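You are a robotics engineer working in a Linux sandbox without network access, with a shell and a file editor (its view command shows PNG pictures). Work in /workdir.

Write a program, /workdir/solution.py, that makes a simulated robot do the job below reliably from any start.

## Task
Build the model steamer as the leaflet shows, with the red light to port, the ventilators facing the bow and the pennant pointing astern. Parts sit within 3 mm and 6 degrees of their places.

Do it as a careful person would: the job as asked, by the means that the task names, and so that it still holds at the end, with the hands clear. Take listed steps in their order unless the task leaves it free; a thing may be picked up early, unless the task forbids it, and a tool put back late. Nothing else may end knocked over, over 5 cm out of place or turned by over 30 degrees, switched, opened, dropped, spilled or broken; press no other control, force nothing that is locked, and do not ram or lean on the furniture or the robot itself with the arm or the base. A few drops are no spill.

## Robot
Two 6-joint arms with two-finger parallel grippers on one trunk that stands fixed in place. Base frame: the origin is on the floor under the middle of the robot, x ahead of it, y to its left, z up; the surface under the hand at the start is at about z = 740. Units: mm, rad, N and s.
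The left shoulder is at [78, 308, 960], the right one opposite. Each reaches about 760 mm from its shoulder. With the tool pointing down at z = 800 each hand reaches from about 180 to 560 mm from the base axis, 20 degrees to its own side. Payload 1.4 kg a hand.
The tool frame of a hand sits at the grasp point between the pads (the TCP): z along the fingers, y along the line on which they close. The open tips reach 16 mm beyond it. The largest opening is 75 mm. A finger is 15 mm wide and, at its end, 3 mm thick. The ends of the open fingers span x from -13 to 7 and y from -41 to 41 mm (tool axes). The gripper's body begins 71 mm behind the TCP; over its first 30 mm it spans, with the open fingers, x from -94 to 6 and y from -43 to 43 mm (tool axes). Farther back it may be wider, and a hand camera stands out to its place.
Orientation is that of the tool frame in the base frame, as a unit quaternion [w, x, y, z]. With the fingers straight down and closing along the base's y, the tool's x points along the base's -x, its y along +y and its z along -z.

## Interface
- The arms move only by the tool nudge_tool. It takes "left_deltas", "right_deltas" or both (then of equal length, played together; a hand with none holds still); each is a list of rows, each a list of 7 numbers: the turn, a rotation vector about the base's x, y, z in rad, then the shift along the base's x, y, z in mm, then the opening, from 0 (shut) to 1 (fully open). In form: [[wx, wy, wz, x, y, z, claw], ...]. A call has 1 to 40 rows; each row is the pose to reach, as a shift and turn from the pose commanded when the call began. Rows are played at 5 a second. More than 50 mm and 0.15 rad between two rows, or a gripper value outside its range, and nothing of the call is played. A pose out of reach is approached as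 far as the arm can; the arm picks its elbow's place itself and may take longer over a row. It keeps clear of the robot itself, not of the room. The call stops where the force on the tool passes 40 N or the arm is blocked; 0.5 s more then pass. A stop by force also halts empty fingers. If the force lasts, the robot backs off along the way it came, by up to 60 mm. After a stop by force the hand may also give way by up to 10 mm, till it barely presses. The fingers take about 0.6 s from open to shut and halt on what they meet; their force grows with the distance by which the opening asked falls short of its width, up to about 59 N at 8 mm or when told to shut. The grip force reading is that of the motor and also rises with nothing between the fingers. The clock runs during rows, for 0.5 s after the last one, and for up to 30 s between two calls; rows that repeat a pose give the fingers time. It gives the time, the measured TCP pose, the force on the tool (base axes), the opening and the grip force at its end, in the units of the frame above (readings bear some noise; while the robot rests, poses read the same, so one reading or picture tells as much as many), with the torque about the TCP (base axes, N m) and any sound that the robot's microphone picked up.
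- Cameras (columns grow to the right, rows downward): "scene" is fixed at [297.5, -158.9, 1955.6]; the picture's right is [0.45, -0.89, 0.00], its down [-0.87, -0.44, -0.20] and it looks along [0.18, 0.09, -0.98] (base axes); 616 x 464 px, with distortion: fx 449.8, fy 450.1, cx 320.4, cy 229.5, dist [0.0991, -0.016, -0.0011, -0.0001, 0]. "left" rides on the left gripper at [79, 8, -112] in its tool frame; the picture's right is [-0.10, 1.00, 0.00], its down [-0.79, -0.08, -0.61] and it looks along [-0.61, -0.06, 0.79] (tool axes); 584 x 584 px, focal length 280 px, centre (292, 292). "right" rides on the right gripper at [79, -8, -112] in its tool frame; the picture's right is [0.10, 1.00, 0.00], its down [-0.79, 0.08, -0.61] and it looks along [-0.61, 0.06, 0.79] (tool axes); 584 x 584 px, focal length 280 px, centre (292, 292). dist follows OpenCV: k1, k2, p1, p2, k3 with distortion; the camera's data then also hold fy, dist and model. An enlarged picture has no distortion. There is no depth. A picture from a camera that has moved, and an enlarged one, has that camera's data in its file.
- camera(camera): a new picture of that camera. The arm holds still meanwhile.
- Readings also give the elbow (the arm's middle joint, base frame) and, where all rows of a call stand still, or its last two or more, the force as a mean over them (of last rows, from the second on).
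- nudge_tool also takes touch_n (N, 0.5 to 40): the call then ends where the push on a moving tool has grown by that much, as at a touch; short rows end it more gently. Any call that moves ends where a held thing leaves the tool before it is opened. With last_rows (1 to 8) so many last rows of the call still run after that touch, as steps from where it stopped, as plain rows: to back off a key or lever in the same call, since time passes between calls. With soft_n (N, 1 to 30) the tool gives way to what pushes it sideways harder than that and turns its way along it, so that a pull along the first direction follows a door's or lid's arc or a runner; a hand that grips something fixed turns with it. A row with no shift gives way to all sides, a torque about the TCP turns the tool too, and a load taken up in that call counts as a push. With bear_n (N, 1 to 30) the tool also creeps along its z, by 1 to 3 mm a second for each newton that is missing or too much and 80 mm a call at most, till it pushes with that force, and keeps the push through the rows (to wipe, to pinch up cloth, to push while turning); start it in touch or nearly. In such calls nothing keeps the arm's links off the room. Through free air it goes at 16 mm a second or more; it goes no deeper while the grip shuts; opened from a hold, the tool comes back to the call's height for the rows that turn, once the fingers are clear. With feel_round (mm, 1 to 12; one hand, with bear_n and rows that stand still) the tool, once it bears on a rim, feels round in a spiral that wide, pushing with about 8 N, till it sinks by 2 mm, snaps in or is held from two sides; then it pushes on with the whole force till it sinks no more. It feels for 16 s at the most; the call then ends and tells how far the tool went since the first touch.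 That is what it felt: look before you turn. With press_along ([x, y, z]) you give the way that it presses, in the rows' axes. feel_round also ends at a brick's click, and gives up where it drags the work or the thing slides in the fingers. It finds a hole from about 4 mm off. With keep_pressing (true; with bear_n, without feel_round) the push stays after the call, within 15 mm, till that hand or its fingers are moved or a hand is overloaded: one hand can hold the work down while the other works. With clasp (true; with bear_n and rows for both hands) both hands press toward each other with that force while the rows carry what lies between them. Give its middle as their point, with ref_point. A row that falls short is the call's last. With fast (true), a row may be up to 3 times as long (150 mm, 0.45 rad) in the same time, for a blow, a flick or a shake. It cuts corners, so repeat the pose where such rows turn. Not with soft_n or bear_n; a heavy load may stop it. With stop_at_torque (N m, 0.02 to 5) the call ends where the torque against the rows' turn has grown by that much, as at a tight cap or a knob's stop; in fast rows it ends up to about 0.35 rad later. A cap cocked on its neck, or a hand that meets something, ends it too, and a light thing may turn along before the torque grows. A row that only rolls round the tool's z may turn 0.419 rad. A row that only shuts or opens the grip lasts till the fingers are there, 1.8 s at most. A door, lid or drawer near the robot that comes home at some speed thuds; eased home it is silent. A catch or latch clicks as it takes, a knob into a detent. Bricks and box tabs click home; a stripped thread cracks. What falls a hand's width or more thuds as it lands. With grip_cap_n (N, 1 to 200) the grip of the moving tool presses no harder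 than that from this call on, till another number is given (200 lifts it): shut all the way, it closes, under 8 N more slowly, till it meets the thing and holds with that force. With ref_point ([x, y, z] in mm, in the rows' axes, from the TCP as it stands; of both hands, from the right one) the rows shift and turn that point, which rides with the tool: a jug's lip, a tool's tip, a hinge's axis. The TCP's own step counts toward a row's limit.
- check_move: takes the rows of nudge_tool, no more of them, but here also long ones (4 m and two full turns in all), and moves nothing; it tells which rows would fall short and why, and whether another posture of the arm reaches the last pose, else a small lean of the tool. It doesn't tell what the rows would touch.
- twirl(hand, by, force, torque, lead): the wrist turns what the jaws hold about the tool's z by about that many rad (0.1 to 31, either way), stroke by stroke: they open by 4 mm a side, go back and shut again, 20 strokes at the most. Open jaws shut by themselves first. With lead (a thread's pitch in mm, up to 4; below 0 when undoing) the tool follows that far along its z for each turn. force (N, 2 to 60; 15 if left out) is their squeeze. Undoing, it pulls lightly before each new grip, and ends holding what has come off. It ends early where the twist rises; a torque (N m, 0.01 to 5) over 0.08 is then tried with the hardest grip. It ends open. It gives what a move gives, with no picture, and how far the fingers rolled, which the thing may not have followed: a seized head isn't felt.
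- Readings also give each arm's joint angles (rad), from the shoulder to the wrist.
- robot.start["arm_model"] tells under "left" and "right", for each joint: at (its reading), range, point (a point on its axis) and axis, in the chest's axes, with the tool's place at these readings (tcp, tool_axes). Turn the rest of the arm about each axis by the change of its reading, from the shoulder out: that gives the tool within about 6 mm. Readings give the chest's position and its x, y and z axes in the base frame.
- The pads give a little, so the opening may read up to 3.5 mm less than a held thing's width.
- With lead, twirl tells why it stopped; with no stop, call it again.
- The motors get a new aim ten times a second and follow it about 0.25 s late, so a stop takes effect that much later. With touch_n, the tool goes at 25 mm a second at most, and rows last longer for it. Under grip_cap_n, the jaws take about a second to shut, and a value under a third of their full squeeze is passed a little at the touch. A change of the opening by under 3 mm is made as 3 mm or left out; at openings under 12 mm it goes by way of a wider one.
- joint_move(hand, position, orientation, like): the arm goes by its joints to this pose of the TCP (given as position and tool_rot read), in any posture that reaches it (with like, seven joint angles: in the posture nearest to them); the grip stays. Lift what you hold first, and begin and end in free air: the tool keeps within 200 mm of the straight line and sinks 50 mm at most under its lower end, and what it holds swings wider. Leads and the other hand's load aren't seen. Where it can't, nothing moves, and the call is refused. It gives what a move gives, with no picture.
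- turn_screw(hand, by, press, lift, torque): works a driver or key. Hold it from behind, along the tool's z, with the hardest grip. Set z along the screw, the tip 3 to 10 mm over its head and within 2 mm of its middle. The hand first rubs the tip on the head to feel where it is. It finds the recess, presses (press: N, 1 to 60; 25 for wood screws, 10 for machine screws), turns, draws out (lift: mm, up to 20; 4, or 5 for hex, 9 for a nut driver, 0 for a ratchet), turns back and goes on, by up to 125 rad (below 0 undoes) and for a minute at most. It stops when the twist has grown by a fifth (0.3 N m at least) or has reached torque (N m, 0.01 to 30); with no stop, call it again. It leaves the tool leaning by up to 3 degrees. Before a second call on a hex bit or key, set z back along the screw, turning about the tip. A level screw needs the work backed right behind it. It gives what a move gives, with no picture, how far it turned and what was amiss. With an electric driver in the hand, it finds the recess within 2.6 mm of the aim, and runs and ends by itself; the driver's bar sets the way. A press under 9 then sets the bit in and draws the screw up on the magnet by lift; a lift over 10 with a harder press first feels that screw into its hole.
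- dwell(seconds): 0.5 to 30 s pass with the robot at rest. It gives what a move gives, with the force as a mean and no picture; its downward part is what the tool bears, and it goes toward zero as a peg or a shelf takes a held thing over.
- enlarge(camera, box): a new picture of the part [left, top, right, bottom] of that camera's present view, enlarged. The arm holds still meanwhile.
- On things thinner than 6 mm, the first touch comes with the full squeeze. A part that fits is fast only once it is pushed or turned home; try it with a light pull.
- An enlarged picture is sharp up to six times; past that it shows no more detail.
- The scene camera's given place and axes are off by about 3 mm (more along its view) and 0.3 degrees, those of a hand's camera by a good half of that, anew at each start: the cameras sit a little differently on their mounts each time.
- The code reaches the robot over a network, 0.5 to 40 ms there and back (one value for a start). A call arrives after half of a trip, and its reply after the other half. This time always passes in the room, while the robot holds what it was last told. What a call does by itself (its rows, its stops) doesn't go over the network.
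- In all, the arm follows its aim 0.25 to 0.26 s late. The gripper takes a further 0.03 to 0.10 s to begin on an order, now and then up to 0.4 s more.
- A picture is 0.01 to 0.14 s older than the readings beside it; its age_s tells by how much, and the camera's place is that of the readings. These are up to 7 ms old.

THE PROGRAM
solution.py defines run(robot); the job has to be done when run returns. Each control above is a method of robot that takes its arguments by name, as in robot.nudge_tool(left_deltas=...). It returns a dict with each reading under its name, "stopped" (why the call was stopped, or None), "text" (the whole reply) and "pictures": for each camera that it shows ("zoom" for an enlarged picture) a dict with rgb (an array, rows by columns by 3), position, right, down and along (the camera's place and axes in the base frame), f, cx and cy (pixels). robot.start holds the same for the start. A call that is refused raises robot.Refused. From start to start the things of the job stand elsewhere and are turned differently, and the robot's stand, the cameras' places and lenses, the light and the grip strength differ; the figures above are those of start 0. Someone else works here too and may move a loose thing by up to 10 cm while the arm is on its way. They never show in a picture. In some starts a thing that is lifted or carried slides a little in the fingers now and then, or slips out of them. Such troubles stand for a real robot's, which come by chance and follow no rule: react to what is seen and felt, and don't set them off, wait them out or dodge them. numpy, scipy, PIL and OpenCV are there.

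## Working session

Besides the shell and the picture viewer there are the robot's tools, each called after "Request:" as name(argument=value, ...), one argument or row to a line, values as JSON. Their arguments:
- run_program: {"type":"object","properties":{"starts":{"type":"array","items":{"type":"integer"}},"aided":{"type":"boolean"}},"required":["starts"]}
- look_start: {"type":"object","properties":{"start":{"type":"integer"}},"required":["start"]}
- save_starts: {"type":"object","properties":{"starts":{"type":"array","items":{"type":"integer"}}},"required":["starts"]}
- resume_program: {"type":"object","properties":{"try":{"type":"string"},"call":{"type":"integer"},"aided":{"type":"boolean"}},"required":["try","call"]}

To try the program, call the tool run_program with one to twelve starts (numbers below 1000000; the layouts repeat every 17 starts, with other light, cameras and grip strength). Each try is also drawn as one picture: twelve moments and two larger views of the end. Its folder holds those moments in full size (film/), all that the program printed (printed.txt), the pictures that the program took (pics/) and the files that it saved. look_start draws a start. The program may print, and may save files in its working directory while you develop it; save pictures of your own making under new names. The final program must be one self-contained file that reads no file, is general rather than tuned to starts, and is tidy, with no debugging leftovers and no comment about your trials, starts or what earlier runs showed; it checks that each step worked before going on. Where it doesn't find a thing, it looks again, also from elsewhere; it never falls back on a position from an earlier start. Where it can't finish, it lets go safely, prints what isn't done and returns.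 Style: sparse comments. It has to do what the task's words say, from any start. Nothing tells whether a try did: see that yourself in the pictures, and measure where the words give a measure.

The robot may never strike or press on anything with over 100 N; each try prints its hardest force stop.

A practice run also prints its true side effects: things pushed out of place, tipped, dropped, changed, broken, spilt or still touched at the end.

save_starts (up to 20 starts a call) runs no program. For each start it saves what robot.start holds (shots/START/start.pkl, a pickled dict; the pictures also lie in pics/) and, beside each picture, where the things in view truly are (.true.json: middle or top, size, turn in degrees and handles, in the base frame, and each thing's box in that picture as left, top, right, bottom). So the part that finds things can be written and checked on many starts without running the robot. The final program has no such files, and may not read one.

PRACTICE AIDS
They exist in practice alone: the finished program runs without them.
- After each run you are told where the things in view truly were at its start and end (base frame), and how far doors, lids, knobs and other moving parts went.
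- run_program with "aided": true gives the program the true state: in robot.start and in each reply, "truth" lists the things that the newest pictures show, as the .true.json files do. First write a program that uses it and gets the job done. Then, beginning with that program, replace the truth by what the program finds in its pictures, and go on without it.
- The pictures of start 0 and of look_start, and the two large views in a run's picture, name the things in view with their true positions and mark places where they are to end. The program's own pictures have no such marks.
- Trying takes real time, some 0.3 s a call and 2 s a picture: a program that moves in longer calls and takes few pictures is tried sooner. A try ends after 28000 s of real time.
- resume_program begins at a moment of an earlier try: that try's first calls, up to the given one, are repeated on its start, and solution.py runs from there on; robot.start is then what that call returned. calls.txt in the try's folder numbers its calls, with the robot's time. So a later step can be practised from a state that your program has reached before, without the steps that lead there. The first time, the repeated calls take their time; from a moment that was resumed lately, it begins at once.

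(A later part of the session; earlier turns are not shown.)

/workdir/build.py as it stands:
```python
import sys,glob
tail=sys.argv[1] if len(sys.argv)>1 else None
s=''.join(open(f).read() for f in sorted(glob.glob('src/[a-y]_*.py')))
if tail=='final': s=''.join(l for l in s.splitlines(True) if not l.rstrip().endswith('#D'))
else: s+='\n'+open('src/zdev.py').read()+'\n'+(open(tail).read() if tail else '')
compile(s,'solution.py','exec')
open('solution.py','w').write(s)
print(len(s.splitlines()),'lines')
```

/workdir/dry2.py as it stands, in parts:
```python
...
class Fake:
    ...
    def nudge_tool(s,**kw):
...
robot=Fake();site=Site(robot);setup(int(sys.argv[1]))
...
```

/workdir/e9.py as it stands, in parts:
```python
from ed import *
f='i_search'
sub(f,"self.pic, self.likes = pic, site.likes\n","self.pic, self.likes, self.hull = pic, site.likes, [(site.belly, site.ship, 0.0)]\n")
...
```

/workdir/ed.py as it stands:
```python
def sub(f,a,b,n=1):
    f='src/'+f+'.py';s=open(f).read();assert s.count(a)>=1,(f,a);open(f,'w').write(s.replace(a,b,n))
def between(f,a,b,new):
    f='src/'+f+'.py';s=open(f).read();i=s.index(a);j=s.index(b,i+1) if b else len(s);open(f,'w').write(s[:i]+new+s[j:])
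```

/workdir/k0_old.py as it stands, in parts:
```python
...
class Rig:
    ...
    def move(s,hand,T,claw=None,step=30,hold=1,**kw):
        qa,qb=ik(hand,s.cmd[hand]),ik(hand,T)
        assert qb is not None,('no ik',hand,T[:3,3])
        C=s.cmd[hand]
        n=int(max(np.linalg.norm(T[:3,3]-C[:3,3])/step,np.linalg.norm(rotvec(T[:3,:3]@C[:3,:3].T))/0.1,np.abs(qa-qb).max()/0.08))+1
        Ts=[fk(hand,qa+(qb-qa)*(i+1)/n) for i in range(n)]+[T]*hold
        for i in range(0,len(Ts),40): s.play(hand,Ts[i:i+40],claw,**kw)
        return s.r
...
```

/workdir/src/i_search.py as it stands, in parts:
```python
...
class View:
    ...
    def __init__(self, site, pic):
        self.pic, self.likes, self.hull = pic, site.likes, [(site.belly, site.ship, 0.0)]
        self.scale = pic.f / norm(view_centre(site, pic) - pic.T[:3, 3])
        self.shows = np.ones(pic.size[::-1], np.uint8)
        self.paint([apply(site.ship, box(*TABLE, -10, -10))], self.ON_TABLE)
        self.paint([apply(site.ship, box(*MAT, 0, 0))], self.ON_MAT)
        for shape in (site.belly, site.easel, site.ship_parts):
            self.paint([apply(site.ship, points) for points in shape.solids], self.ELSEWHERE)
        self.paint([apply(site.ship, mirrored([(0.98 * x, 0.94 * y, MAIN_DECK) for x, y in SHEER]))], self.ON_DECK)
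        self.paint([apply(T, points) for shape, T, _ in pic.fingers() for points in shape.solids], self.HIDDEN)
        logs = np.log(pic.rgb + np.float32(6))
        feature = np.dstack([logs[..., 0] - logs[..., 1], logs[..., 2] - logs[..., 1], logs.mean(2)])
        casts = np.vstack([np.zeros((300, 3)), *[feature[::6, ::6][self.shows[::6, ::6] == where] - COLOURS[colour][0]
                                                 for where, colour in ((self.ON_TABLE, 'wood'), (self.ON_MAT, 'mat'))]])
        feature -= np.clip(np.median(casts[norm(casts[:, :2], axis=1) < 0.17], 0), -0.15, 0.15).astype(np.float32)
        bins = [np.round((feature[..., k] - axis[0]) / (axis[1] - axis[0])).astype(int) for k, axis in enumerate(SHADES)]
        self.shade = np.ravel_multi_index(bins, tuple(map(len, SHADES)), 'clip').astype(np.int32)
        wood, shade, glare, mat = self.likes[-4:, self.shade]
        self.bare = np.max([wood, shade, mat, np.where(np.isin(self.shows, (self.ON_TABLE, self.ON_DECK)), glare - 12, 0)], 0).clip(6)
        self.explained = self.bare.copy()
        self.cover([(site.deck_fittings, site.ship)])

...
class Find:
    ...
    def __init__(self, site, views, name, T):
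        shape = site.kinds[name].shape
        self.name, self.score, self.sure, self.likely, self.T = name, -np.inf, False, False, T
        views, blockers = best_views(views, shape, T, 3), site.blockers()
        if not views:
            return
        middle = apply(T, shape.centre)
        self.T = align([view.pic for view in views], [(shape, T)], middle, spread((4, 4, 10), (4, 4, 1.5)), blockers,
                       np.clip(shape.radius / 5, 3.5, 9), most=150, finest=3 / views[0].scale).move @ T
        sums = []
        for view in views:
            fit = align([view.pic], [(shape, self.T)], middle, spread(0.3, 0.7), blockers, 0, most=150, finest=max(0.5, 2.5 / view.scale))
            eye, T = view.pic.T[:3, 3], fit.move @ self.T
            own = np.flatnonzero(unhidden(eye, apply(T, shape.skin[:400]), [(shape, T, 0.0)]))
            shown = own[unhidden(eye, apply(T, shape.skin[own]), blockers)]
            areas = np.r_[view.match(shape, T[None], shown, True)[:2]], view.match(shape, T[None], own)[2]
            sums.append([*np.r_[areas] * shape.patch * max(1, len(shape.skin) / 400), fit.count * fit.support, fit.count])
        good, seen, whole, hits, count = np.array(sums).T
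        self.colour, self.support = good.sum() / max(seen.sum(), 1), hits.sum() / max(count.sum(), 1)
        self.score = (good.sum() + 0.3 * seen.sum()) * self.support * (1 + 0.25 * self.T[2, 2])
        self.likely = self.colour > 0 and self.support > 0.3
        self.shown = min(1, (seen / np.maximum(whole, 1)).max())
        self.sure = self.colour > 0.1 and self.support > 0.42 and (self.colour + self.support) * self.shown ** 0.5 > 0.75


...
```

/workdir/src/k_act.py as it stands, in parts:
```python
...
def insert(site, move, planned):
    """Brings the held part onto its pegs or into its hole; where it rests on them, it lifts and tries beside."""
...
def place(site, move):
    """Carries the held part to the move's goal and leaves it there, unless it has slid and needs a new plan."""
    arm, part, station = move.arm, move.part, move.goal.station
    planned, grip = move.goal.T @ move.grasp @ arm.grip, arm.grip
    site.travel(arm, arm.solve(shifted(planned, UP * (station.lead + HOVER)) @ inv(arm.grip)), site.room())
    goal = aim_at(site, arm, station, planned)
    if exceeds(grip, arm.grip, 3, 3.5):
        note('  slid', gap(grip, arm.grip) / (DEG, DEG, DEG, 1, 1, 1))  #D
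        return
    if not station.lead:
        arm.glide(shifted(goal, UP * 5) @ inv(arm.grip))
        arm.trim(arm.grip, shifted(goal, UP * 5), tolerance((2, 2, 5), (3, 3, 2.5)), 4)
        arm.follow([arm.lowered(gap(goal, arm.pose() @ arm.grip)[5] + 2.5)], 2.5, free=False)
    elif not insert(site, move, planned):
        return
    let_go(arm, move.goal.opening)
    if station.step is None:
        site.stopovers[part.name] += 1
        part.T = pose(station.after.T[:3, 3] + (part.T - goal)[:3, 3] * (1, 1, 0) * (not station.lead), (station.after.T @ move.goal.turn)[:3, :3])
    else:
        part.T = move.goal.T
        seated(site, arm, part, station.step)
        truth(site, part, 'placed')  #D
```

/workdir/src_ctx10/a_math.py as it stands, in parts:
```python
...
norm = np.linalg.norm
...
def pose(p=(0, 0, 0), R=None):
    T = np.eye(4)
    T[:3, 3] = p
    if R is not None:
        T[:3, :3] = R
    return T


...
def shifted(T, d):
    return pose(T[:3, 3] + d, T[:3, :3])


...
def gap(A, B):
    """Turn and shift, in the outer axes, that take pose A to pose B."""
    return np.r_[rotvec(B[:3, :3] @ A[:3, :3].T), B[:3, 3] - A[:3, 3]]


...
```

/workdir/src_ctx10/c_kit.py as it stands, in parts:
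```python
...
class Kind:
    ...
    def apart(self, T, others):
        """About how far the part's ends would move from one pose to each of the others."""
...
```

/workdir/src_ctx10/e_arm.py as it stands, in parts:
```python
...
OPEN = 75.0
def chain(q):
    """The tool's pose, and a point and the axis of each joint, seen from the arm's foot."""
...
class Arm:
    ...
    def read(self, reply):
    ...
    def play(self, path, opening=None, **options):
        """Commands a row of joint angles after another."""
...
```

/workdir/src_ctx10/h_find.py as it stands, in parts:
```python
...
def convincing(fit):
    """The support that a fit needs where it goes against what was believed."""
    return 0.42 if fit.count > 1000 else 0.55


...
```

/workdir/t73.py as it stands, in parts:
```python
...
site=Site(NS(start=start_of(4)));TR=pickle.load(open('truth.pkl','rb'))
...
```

View /workdir/v/m.png

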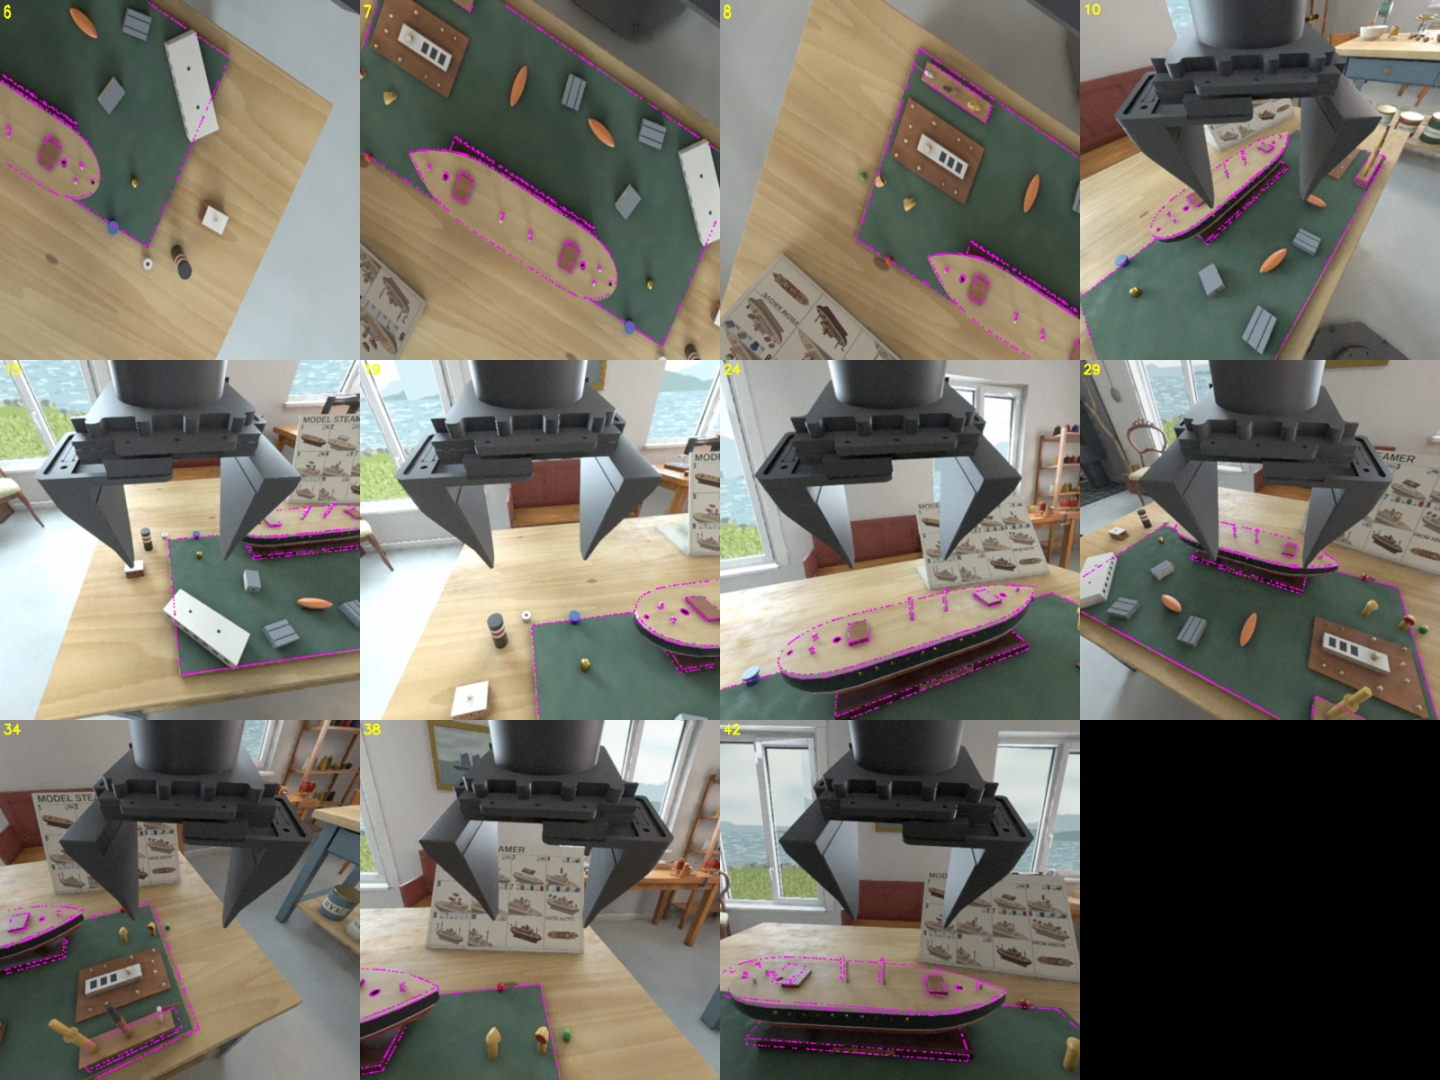

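```bash
cd /workdir && export OMP_NUM_THREADS=1 OPENBLAS_NUM_THREADS=1 && cat > e10.py <<'E'
from ed import *
f='i_search'
sub(f,"[(site.belly, site.ship, 0.0)]\n        self.scale","[(site.belly, site.ship, 0.0), (site.slipway, site.ship, -0.3)]\n        self.scale")
sub(f,"self.support > 0.42 and (self","self.support > 0.42 and self.shown > 0.5 and (self")
sub('h_find',"return 0.42 if fit.count > 1000 else 0.55","return np.interp(fit.count, (300, 1000), (0.55, 0.42))")
E
python3 e10.py && rm /tmp/rp_017_start0_1_44.pkl && { python3 t73.py 017_start9:1:44 018_start25:428:440 > o1.txt 2>&1 &  python3 t73.py 017_start0:1:44 018_start27:1:44 > o2.txt 2>&1; wait; cat o1.txt o2.txt; }; python3 build.py && python3 lint.py && timeout 500 python3 dry2.py 3 19 2>&1 | grep -v peck | tail -32
```

```text
== 017_start9:1:44 27 missing [] 1+46s []
  binnacle     col 0.36 sup 0.64 sh 1.00 [686. 305. 746.] tilt 93/90 [ 1.16  0.24 -1.06] yaw 0
== 018_start25:428:440 9 missing ['ventilator', 'red light', 'binnacle', 'capstan', 'hatch cover', 'hatch cover', 'stern cabin', 'lamp'] 0+55s [('stern cabin', array([592., 138., 858.]), np.float64(0.57), np.float64(0.32), 1), ('stern cabin', array([608., 153., 853.]), np.float64(0.24), np.float64(0.32), np.float64(1.0)), ('stern cabin', array([594., 104., 902.]), np.float64(0.18), np.float64(0.49), np.float64(0.99))]
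  flagstaff    col 0.70 sup 0.61 sh 0.85 [ 402. -319.  790.] tilt 3
fingers left 0.82 [-1.16 -1.62  1.39]
fingers right 0.81 [ 1.02  0.25 -1.8 ]
  orient 0.54 768 29 True
  lost? 0.67 53 0.7
  lost? 0.36 33 0.55
== 017_start0:1:44 27 missing [] 1+45s []
  foremast     col 0.41 sup 0.58 sh 0.96 [ 340. -312.  829.] tilt 0/0 [ 0.82 -0.44  2.68] yaw 0
  funnel       col 0.33 sup 0.67 sh 1.00 [626. 357. 773.] tilt 0/0 [ 0.24  0.66 -0.95] yaw 0
  ventilator   col 0.35 sup 0.65 sh 1.00 [ 530. -443.  772.] tilt 1/0 [-0.69  0.13 -0.01] yaw -3
  red light    col 0.23 sup 0.79 sh 1.00 [ 639. -382.  759.] tilt 1/0 [-0.19 -0.28  0.29] yaw 0
  lamp         col 0.23 sup 0.61 sh 1.00 [663. 307. 748.] tilt 1
== 018_start27:1:44 27 missing [] 1+44s []
  red light    col 0.22 sup 0.80 sh 1.00 [490. -37. 759.] tilt 1/0 [-0.14 -0.44  0.19] yaw 0
2554 lines
STEP 7 n 132 pick r w15 t36>36 ln0 e89/78 fr20/12 c2
Traceback (most recent call last):
  File "/workdir/dry2.py", line 39, in <module>
    for step in range(int(sys.argv[2])): do_step(site,step)
                                         ~~~~~~~^^^^^^^^^^^
  File "src/l_job.py", line 176, in do_step
    elif not attempt(site, carry_out, move, step) and not holder:
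             ~~~~~~~^^^^^^^^^^^^^^^^^^^^^^^^^^^^^
  File "src/l_job.py", line 115, in attempt
    action(site, *arguments)
    ~~~~~~^^^^^^^^^^^^^^^^^^
  File "src/l_job.py", line 151, in carry_out
    place(site, move) if move.arm.held else pick(site, move, step)
                                            ~~~~^^^^^^^^^^^^^^^^^^
  File "/workdir/dry2.py", line 38, in pick
    def pick(site,move,step): robot.w=move.width;return _pick(site,move,step)
                                                        ~~~~~^^^^^^^^^^^^^^^^
  File "src/k_act.py", line 168, in pick
    site.travel(arm, arm.solve(planned @ pose((0, 0, -BACK))), site.room(), move.start.opening)
    ~~~~~~~~~~~^^^^^^^^^^^^^^^^^^^^^^^^^^^^^^^^^^^^^^^^^^^^^^^^^^^^^^^^^^^^^^^^^^^^^^^^^^^^^^^^
  File "src/g_site.py", line 132, in travel
    arm.follow(via, opening=opening)
    ~~~~~~~~~~^^^^^^^^^^^^^^^^^^^^^^
  File "src/e_arm.py", line 225, in follow
    self.play(self.rows([self.aim, *([*ahead, ahead[-1], via[-1]] - self.bias)], 47.0), opening)
    ~~~~~~~~~^^^^^^^^^^^^^^^^^^^^^^^^^^^^^^^^^^^^^^^^^^^^^^^^^^^^^^^^^^^^^^^^^^^^^^^^^^^^^^^^^^^
  File "src/e_arm.py", line 186, in play
    reply = self.robot.nudge_tool(**{self.hand + '_deltas': rows}, **options)
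  File "/workdir/dry2.py", line 22, in nudge_tool
    assert np.linalg.norm(np.diff(a[:,:3],axis=0),axis=1).max()<=.15
           ^^^^^^^^^^^^^^^^^^^^^^^^^^^^^^^^^^^^^^^^^^^^^^^^^^^^^^^^^
AssertionError
```

```bash
cd /workdir && sed -n 1,400p src/e_arm.py
```

```text
# ---------------------------------------------------------------- the arms

LOWEST = np.array([-140, -80, 27, -86, -86, -116]) * DEG
HIGHEST = np.array([140, 112, 154, 86, 86, 116]) * DEG
FRICTION = np.array([0.28, 0.95, 0.5, 0.5, 0.5, 0.4]) * DEG
SCATTER = np.array([0.13, 0.2, 0.25, 0.17, 0.13, 0.1]) * DEG
BACKLASH = 0.125 * DEG
STIFFNESS = np.array([80, 80, 80, 10, 10, 10]) * 1000.0
WRIST_TO_TCP = np.array([44.0, 0.0, 166.35])
FOREARM, CRANK = math.hypot(60, 245), math.atan2(60, 245)
OPEN = 75.0


def chain(q):
    """The tool's pose, and a point and the axis of each joint, seen from the arm's foot."""
    A = rz(q[0])
    shoulder = 20 * A[:, 0]
    elbow = shoulder + A @ ry(q[1]) @ (0, 0, 264)
    wrist = elbow + A @ ry(q[1] + q[2]) @ (-60, 0, 245)
    link = A @ ry(q[1] + q[2] + q[3])
    knuckle = wrist + 74 * link[:, 2]
    R = link @ rx(q[4]) @ rz(q[5])
    return (pose(knuckle + R @ WRIST_TO_TCP, R), np.array([np.zeros(3), shoulder, elbow, wrist, knuckle, knuckle]),
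            np.array([UP, A[:, 1], A[:, 1], A[:, 1], link[:, 0], R[:, 2]]))


def unchain(T):
    """Joint angles for an array of tool poses; nan where the arm is too short."""
    R = T[..., :3, :3]
    w = T[..., :3, 3] - R @ WRIST_TO_TCP
    swing = np.arctan2(w[..., 1], w[..., 0])
    c, s = np.cos(swing)[..., None], np.sin(swing)[..., None]
    out, across = c * R[..., 0, :] + s * R[..., 1, :], c * R[..., 1, :] - s * R[..., 0, :]
    pitch = np.arctan2(out[..., 2], R[..., 2, 2]) % (2 * math.pi)
    x, z = np.hypot(w[..., 0], w[..., 1]) - 20 - 74 * np.sin(pitch), w[..., 2] - 74 * np.cos(pitch)
    with np.errstate(invalid='ignore'):
        bend = np.arccos((x * x + z * z - 264 ** 2 - FOREARM ** 2) / (2 * 264 * FOREARM))
    lift = np.arctan2(x, z) - np.arctan2(FOREARM * np.sin(bend), 264 + FOREARM * np.cos(bend))
    return np.stack([swing, lift, bend + CRANK, pitch - lift - bend - CRANK,
                     -np.arcsin(np.clip(across[..., 2], -1, 1)), np.arctan2(across[..., 0], across[..., 1])], -1)


def leeway(q):
    """Degrees to the nearest joint limit."""
    return np.nan_to_num(np.minimum(q - LOWEST, HIGHEST - q).min(-1) / DEG, nan=-99.0)


def weight_torques(q):
    upper, fore, hand = np.sin(q[..., 1]), np.sin(q[..., 1] + q[..., 2] - CRANK), np.sin(q[..., 1:4].sum(-1))
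    return np.stack([8.2 * upper + 4.7 * fore + 1.5 * hand, 4.7 * fore + 1.5 * hand, 1.5 * hand], -1)


def tool(p, yaw=0.0, tilt=0.0):
    return pose(p, rz(yaw) @ ry(math.pi - tilt))


class Trouble(Exception):
    """A step went wrong; the job looks again and goes on from what it sees."""


class Arm:
    """One arm. It learns from its pictures how far the real hand is from where the motors say."""

    FOOT, JOINTS, SAG, MOUNT, PLAY, SLACK = (slice(a, b) for a, b in ((0, 6), (6, 12), (12, 15), (15, 21), (21, 27), (27, 30)))
    DOUBT = np.r_[[0.6 * DEG] * 3, 10, 10, 8, np.array([1, 1, 1.2, 3.5, 3, 3.5]) * DEG, np.array([0.03, 0.07, 0.25]) * DEG,
                  [0.2 * DEG] * 3, [1.7] * 3, np.array([0.13, 0.06, 0.06, 0.1, 0.13, 0.1]) * DEG, [0.35] * 3]

    def __init__(self, robot, hand, gripper):
        self.robot, self.hand, self.gripper, self.side = robot, hand, gripper, 1.0 if hand == 'left' else -1.0
        self.foot = pose((60, 300 * self.side, 960))
        self.error, self.cov = np.zeros(30), np.diag(self.DOUBT ** 2)
        self.error[self.SAG] = np.array([0.05, 0.1, 0.65]) * DEG
        self.q, self.lost, self.bias, self.mate = None, 0.0, np.zeros(6), None
        self.read(robot.start)
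        first = robot.start['pictures'][hand]
        self.mount = inv(self.foot @ chain(self.q)[0]) @ camera_pose(first)
        self.f, self.size = first['f'], len(first['rgb'])
        self.aim, self.claw, self.squeeze, self.fingers_found = self.q.copy(), 1.0, 200, False
        self.held, self.grasp, self.grip, self.grip_doubt, self.in_step = None, None, None, None, False

    def read(self, reply):
        j, s = reply[self.hand + '_joint angles'], -self.side
        q = np.array([s * j[0], j[1], j[3], j[4], s * (j[5] - math.pi / 2), s * j[6]])
        w, *xyz = reply[self.hand + '_tool_rot']
        told = pose(reply[self.hand + '_position'], Rotation.from_quat([*xyz, w]).as_matrix())
        self.width = float(reply[self.hand + '_grip_width'])
        T, points, axes = chain(q)
        J, W = np.c_[axes, np.cross(axes, T[:3, 3] - points)].T, spread(0.05, 0.08)
        q = q + np.linalg.solve(J.T @ W @ J + np.eye(6) / (0.04 * DEG) ** 2, J.T @ W @ gap(self.foot @ T, told))
        if self.q is not None:
            moved = np.abs(q - self.q)
            self.lost = np.clip(self.lost - 0.9 * (q[0] - self.q[0]), -BACKLASH, BACKLASH)
            keep = np.ones(30)
            keep[self.PLAY] = np.exp(-moved / (1.0 * DEG) - moved.max() / (30 * DEG))
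            keep[self.SLACK] = math.exp(-moved.max() / (10 * DEG))
            self.error *= keep
            self.cov = self.cov * np.outer(keep, keep) + np.diag(self.DOUBT ** 2 * (1 - keep ** 2))
        self.q, self.oriented, self.twin = q, False, None

    def onlooker(self):
        """A copy that finds itself in its pictures without teaching the arm; it lasts until the arm moves."""
        if self.twin is None:
            self.twin = copy.copy(self)
            self.twin.error, self.twin.cov = self.error.copy(), self.cov + np.diag(self.DOUBT ** 2) / 36
        return self.twin

    def bent(self, q):
        out = self.error[self.JOINTS] + self.error[self.PLAY] + 0 * q
        out[..., 0] += self.lost
        out[..., 1:4] += weight_torques(q) * self.error[self.SAG]
        return out

    def base(self):
        e = self.error
        return pose(self.foot[:3, 3] + e[3:6] + e[self.SLACK], rotmat(e[:3]))

    def pose(self, q=None):
        q = self.q if q is None else q
        return self.base() @ chain(q + self.bent(q))[0]

    def eye(self):
        e = self.error[self.MOUNT]
        return twist(e, self.mount[:3, 3]) @ self.mount

    def solve(self, T):
        q = unchain(inv(self.base()) @ T)
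        return q - self.bent(q - self.error[self.JOINTS])

    def jacobian(self, point, q=None):
        q = self.q if q is None else q
        base = self.base()
        _, points, axes = chain(q + self.bent(q))
        axes = axes @ base[:3, :3].T
        return np.c_[axes, np.cross(axes, point - apply(base, points))].T

    def limb(self, q):
        """For each row of joint angles, points along the underside of the wrist, its motor and the forearm."""
        q = q + self.bent(q)
        upper, fore, link = (np.stack([np.sin(a), np.cos(a)], -1) for a in (q[:, 1], q[:, 1:3].sum(1) - CRANK, q[:, 1:4].sum(1)))
        wrist = 264 * upper + FOREARM * fore + (20, 0)
        motor = [wrist + 74 * link + k * link[:, ::-1] * (-1, 1) for k in (0, 40, 78)]
        line = np.stack([*motor, wrist + 37 * link, *[wrist - k * fore for k in (0, 35, 70, 110)]], 1)
        c, s = np.cos(q[:, :1]), np.sin(q[:, :1])
        return apply(self.base(), np.concatenate([np.stack([c * line[..., 0] - s * y, s * line[..., 0] + c * y, line[..., 1] - 42], -1)
                                                  for y in (-22, 22)], 1))

    def sensitivity(self, point, with_arm=True):
        """How each unknown error turns the camera about a point and shifts it there."""
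        T, J = self.pose(), self.jacobian(point)
        R, lens = T[:3, :3], apply(T, self.mount[:3, 3])
        H = np.zeros((6, 30))
        H[:3, 15:18], H[3:, 15:18], H[3:, 18:21] = R, np.cross(R.T, point - lens).T, R
        if with_arm:
            H[:3, :3], H[3:, :3] = np.eye(3), np.cross(np.eye(3), point - self.foot[:3, 3]).T
            H[3:, 3:6] = H[3:, self.SLACK] = np.eye(3)
            H[:, self.JOINTS] = H[:, self.PLAY] = J
            H[:, self.SAG] = J[:, 1:4] * weight_torques(self.q)
        return H

    def learn(self, camera, pivot, info, with_arm=True):
        """Takes in where the camera was found, from evidence of that weight about the pivot."""
        H = self.sensitivity(pivot, with_arm)
        S, gain = H @ self.cov @ H.T, self.cov @ H.T
        before = self.pose()
        for _ in range(3):
            now = (self.pose() if with_arm else before) @ self.eye()
            self.error += gain @ np.linalg.solve(S, motion(camera @ inv(now), pivot))
        self.cov -= gain @ np.linalg.solve(info @ S + np.eye(6), info) @ gain.T
        self.cov = (self.cov + self.cov.T) / 2

    def camera(self):
        return self.pose() @ self.eye()

    def doubt(self, pivot, with_arm=True):
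        H = self.sensitivity(pivot, with_arm)
        return H @ self.cov @ H.T

    def play(self, path, opening=None, **options):
        """Commands a row of joint angles after another."""
        if opening is not None:
            self.claw = min(1.0, max(0.0, opening / OPEN))
        for first in range(0, len(path), 40):
            some, origin = path[first:first + 40], chain(self.aim)[0]
            rows = [[*gap(origin, chain(q)[0]).tolist(), self.claw] for q in some]
            reply = self.robot.nudge_tool(**{self.hand + '_deltas': rows}, **options)
            self.read(reply)
            self.aim = np.array(some[-1])
            if reply['stopped'] or np.abs(self.q - self.aim).max() > 10 * DEG:
                self.aim, self.in_step = self.q.copy(), False
                raise Trouble(f"the arm stopped short: {reply['stopped']}")
            if self.held and self.width < 2.5:
                raise Trouble('the part has left the fingers')

    def jump(self, q):
        """Goes to joint angles by an absolute order, which also tells what the arm is aiming at."""
        T = self.foot @ chain(q)[0]
        x, y, z, w = Rotation.from_matrix(T[:3, :3]).as_quat().tolist()
        s = -self.side
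        like = [float(a) for a in (s * q[0], q[1], 0, q[2], q[3], s * q[4] + math.pi / 2, s * q[5])]
        with contextlib.suppress(self.robot.Refused):
            self.read(self.robot.joint_move(hand=self.hand, position=T[:3, 3].tolist(), orientation=[w, x, y, z], like=like))
            self.aim, self.in_step = np.array(q), True

    def rows(self, via, step):
        """Splits a path in joint space into rows of about step mm."""
        path, last = [], via[0]
        for q in via[1:]:
            move = gap(chain(last)[0], chain(q)[0])
            n = int(max(norm(move[3:]) / step, norm(move[:3]) / (0.003 * step), np.abs(q - last).max() / (0.003 * step))) + 1
            path += [last + (q - last) * (i + 1) / n for i in range(n)]
            last = q
        return path

    def leaning(self, via, step):
        """Rows through joint angles that lean into each joint's friction on the way."""
        path = np.array([self.q, *self.rows([self.q, *via], step)])
        lean = FRICTION * np.clip(np.diff(path, axis=0) / (0.04 * DEG), -1, 1)
        return [self.q + lean[0], *(path[1:] + lean)]

    def follow(self, via, step=35.0, opening=None, free=True):
        """Moves through joint angles; in free air it learns how far the joints come to rest from their aim."""
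        ahead = self.leaning(via, step)
        self.bias *= math.exp(-norm(via[-1] - self.q) / (40 * DEG))
        self.play(self.rows([self.aim, *([*ahead, ahead[-1], via[-1]] - self.bias)], 47.0), opening)
        miss = (self.q - via[-1]) * free
        self.bias = np.clip(self.bias + 0.7 * (miss - np.clip(miss, -SCATTER / 2, SCATTER / 2)), -1.5 * DEG, 1.5 * DEG)

    def glide(self, T, step=8.0):
        """Moves the tool along a straight line, as far as it reaches."""
        start = self.pose()
        move = gap(start, T)
        n = int(norm(move[3:]) / 10) + 1
        via = self.solve(np.array([twist(move * (i + 1) / n, start[:3, 3]) @ start for i in range(n)]))
        via = list(itertools.takewhile(lambda q: leeway(q) > min(-4, leeway(self.q) - 1), via))
        if via:
            self.follow(via, step)

    def lowered(self, depth):
        """The joint angles that lower the tool by the shoulder alone; friction holds the other joints where they are."""
        return self.q - np.eye(6)[1] * depth / self.jacobian(self.pose()[:3, 3])[5, 1]

    def press(self, q, point, force, stir):
        """Moves to joint angles, presses down there at a point while stirring sideways (both in N), and eases off."""
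        ahead = self.leaning([q], 2.5)
        give = self.jacobian(point, q)[3:].T / STIFFNESS[:, None]
        loads = [-UP * force * k for k in (0, 0.4, 0.8)] + [rz(k * math.pi / 3) @ (stir, 0, -force) for k in range(7)]
        way = [*ahead, *[ahead[-1] + give @ load for load in (*loads, loads[2])], q]
        self.play(self.rows([self.aim, *(way - self.bias)], 47.0))

    def trim(self, offset, T, weight, tries):
        """Brings the frame at offset from the tool to the pose T, by as few joints as will do, until the weighted error is below one."""
        for tried in range(tries):
            now = self.pose() @ offset
            miss, J = weight @ gap(now, T), weight @ self.jacobian(now[:3, 3])
            if norm(miss) < 1 + 0.12 * tried:
                return
            options = []
            for count in range(1, 7):
                for joints in map(list, itertools.combinations(range(6), count)):
                    A, dq = J[:, joints], np.zeros(6)
                    dq[joints] = np.linalg.solve(A.T @ A + np.eye(count) / (2 * DEG) ** 2, A.T @ miss)
                    scatter = norm(A, axis=0) * np.hypot(SCATTER[joints], 0.15 * dq[joints])
                    blocked = leeway(self.q + dq) < min(0, leeway(self.q))
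                    options.append((norm(miss - J @ dq) ** 2 + norm(scatter) ** 2 + 1e3 * blocked, dq))
            dq = min(options, key=lambda option: option[0])[1]
            dq *= min(1, 3 * DEG / np.abs(dq).max())
            dq[0] += (self.lost + math.copysign(BACKLASH, dq[0])) * bool(dq[0])
            self.follow([self.q + dq], 8.0)

    def picture(self, data):
        return self.mount_picture(Picture(data))

    def mount_picture(self, pic):
        pic.T = self.camera()
        mate = inv(pic.T) @ self.mate.pose()
        pic.hand = [*self.gripper.bodies(inv(self.eye()), self.width, 1.2),
                    *self.gripper.bodies(mate, self.mate.width, 1.8)[:2], (self.gripper.body, mate, 4.0)]
        return pic

    def shoot(self):
        return self.picture(self.robot.camera(camera=self.hand)['pictures'][self.hand])

    def enlarge(self, centre, half):
        half = min(max(half, self.size / 12), self.size / 2)
        centre = np.clip(centre, half, self.size - half)
        box = [int(round(v)) for v in (*(centre - half), *(centre + half))]
        return self.picture(self.robot.enlarge(camera=self.hand, box=box)['pictures']['zoom'])

    def zoom(self, point, radius):
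        x, y, depth = apply(inv(self.camera()), point)
        return self.enlarge(self.size / 2 + self.f * np.array([x, y]) / depth, self.f * radius / depth)
```

```bash
cd /workdir && export OMP_NUM_THREADS=1 OPENBLAS_NUM_THREADS=1 && cat > e11.py <<'E'
from ed import *
f='e_arm'
between(f,'''        """Commands a row of joint angles after another."""''',"            if reply['stopped'] or",'''        """Commands a row of joint angles after another, with more rows between those that lie too far apart."""
        if opening is not None:
            self.claw = min(1.0, max(0.0, opening / OPEN))
        path = list(path)
        while path:
            origin, last, rows = chain(self.aim)[0], self.aim, [np.zeros(6)]
            while path and len(rows) <= 40 and norm(rows[-1][:3]) < 2:
                row = gap(origin, chain(path[0])[0])
                if max(norm((row - rows[-1])[:3]), norm((row - rows[-1])[3:]) * 0.003, np.abs(path[0] - last).max()) > 0.145:
                    path.insert(0, (last + path[0]) / 2)
                else:
                    rows.append(row)
                    last = path.pop(0)
            reply = self.robot.nudge_tool(**{self.hand + '_deltas': [[*row.tolist(), self.claw] for row in rows[1:]]}, **options)
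            self.read(reply)
            self.aim = np.array(last)
''')
sub(f,"self.play(self.rows([self.aim, *([*ahead, ahead[-1], via[-1]] - self.bias)], 47.0), opening)","self.play([*ahead, ahead[-1], via[-1]] - self.bias, opening)")
sub(f,"self.play(self.rows([self.aim, *(way - self.bias)], 47.0))","self.play(way - self.bias)")
E
python3 e11.py && python3 build.py && python3 lint.py && { timeout 550 python3 dry2.py 3 19 > o1.txt 2>&1 & timeout 550 python3 dry2.py 4 19 > o2.txt 2>&1; wait; grep -v -e peck -e "in drop" o1.txt | tail -12;  grep -v -e peck -e "in drop" o2.txt | tail -14; }
```

```text
2561 lines
STEP 18 n 333 pick l w18 t36>36 ln0 e60/77 fr11/14 c8 ->[  15. -225.   16.]t180
STEP 18 n 340 hold l w19 t36>36 ln0 e77/77 fr18/18 c1 ->[  15. -225.   16.]t180
NO PLAN lamp
fingers right 0.86 [ 0.97  0.59 -2.09]
look_around: missing []
STEP 18 n 350 pick l w18 t11>12 ln0 e76/73 fr15/15 c9 ->[  15. -225.   16.]t180
STEP 18 n 355 hold l w19 t12>12 ln0 e73/73 fr14/14 c0 ->[  15. -225.   16.]t180
NO PLAN lamp
look_around: missing []
STEP 18 n 366 pick r w18 t36>36 ln0 e89/74 fr14/20 c2
STEP 18 n 371 hold r w19 t36>36 ln0 e75/75 fr12/12 c1
384 999.1999999999994
STEP 13 n 202 hold r w48 t26>26 ln9 e57/57 fr9/9 c5
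STEP 14 n 210 pick l w28 t30>30 ln0 e128/74 fr20/20 c1
STEP 14 n 216 hold l w29 t30>30 ln0 e75/75 fr20/20 c0
STEP 15 n 225 pick r w14 t36>36 ln0 e123/71 fr20/20 c3
STEP 15 n 231 hold r w15 t36>36 ln0 e70/70 fr20/20 c1
STEP 16 n 239 pick l w10 t48>48 ln0 e70/81 fr20/20 c3
STEP 16 n 245 hold l w11 t48>48 ln0 e81/81 fr9/9 c2
STEP 17 n 253 pick r w6 t0>0 ln0 e133/126 fr18/18 c13 ->[ 230. -240.    0.]t0
STEP 17 n 258 hold r w7 t0>0 ln0 e126/126 fr18/18 c0 ->[ 230. -240.    0.]t0
STEP 17 n 268 pick l w6 t48>48 ln0 e85/56 fr20/20 c7
STEP 17 n 273 hold l w7 t48>48 ln3 e64/64 fr20/20 c3
STEP 18 n 283 pick l w18 t13>90 ln0 e139/91 fr6/12 c11
STEP 18 n 288 hold l w19 t90>90 ln0 e91/91 fr12/12 c9
297 787.8999999999996
```

```bash
cd /workdir && export OMP_NUM_THREADS=1 OPENBLAS_NUM_THREADS=1 && cat > e12.py <<'E'
from ed import *
sub('k_act',"part.T = pose(station.after.T[:3, 3] + (part.T - goal)[:3, 3] * (1, 1, 0) * (not station.lead), (station.after.T @ move.goal.turn)[:3, :3])","part.T = shifted(station.after.T @ move.goal.turn, (part.T - goal)[:3, 3] * (1, 1, 0) * (not station.lead))")
E
python3 e12.py && python3 build.py && python3 lint.py && { timeout 550 python3 dry2.py 3 19 > o1.txt 2>&1 & timeout 550 python3 dry2.py 8 19 > o2.txt 2>&1; wait; grep -v -e peck -e "in drop" o1.txt | grep -v hold | tail -7;  grep -v -e peck -e "in drop" o2.txt | grep -v hold| tail -14; }
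```

```text
2561 lines
STEP 15 n 265 pick r w10 t48>48 ln0 e115/66 fr20/20 c1
STEP 16 n 282 pick r w10 t48>48 ln0 e138/61 fr20/20 c4
STEP 17 n 295 pick r w6 t0>0 ln0 e126/132 fr18/18 c20 ->[ 230. -240.    0.]t0
STEP 17 n 319 pick l w6 t48>48 ln0 e41/61 fr20/20 c16
STEP 18 n 333 pick l w18 t36>36 ln0 e60/77 fr11/14 c8 ->[  15. -225.   16.]t180
STEP 18 n 347 pick r w18 t36>36 ln0 e110/74 fr14/20 c2
360 934.9999999999993
STEP 10 n 178 pick l w15 t48>22 ln-8 e43/103 fr10/14 c21 ->[-255. -195.    3.]t22
STEP 10 n 192 pick r w15 t54>54 ln0 e48/70 fr13/20 c5
STEP 11 n 203 pick r w22 t54>54 ln0 e39/71 fr14/20 c6
STEP 12 n 217 pick l w35 t36>36 ln-6 e120/61 fr10/4 c9
STEP 13 n 231 pick r w34 t0>0 ln0 e93/76 fr12/20 c14 ->[ 195. -120.    0.]t0
STEP 13 n 241 pick r w35 t42>42 ln6 e72/64 fr14/4 c10
STEP 14 n 254 pick l w28 t36>36 ln0 e121/65 fr20/20 c2
STEP 15 n 268 pick r w14 t42>42 ln0 e115/65 fr20/20 c4
STEP 16 n 283 pick l w10 t48>48 ln0 e60/73 fr20/20 c4
STEP 17 n 297 pick r w6 t18>18 ln0 e130/129 fr20/20 c16 ->[ 330. -240.    0.]t0
STEP 17 n 319 pick l w6 t60>60 ln0 e58/104 fr12/4 c11
STEP 18 n 333 pick l w18 t48>48 ln0 e54/71 fr12/20 c12 ->[ 150. -120.    0.]t0
STEP 18 n 345 pick r w18 t48>48 ln0 e67/69 fr20/20 c5
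358 936.5999999999996
```

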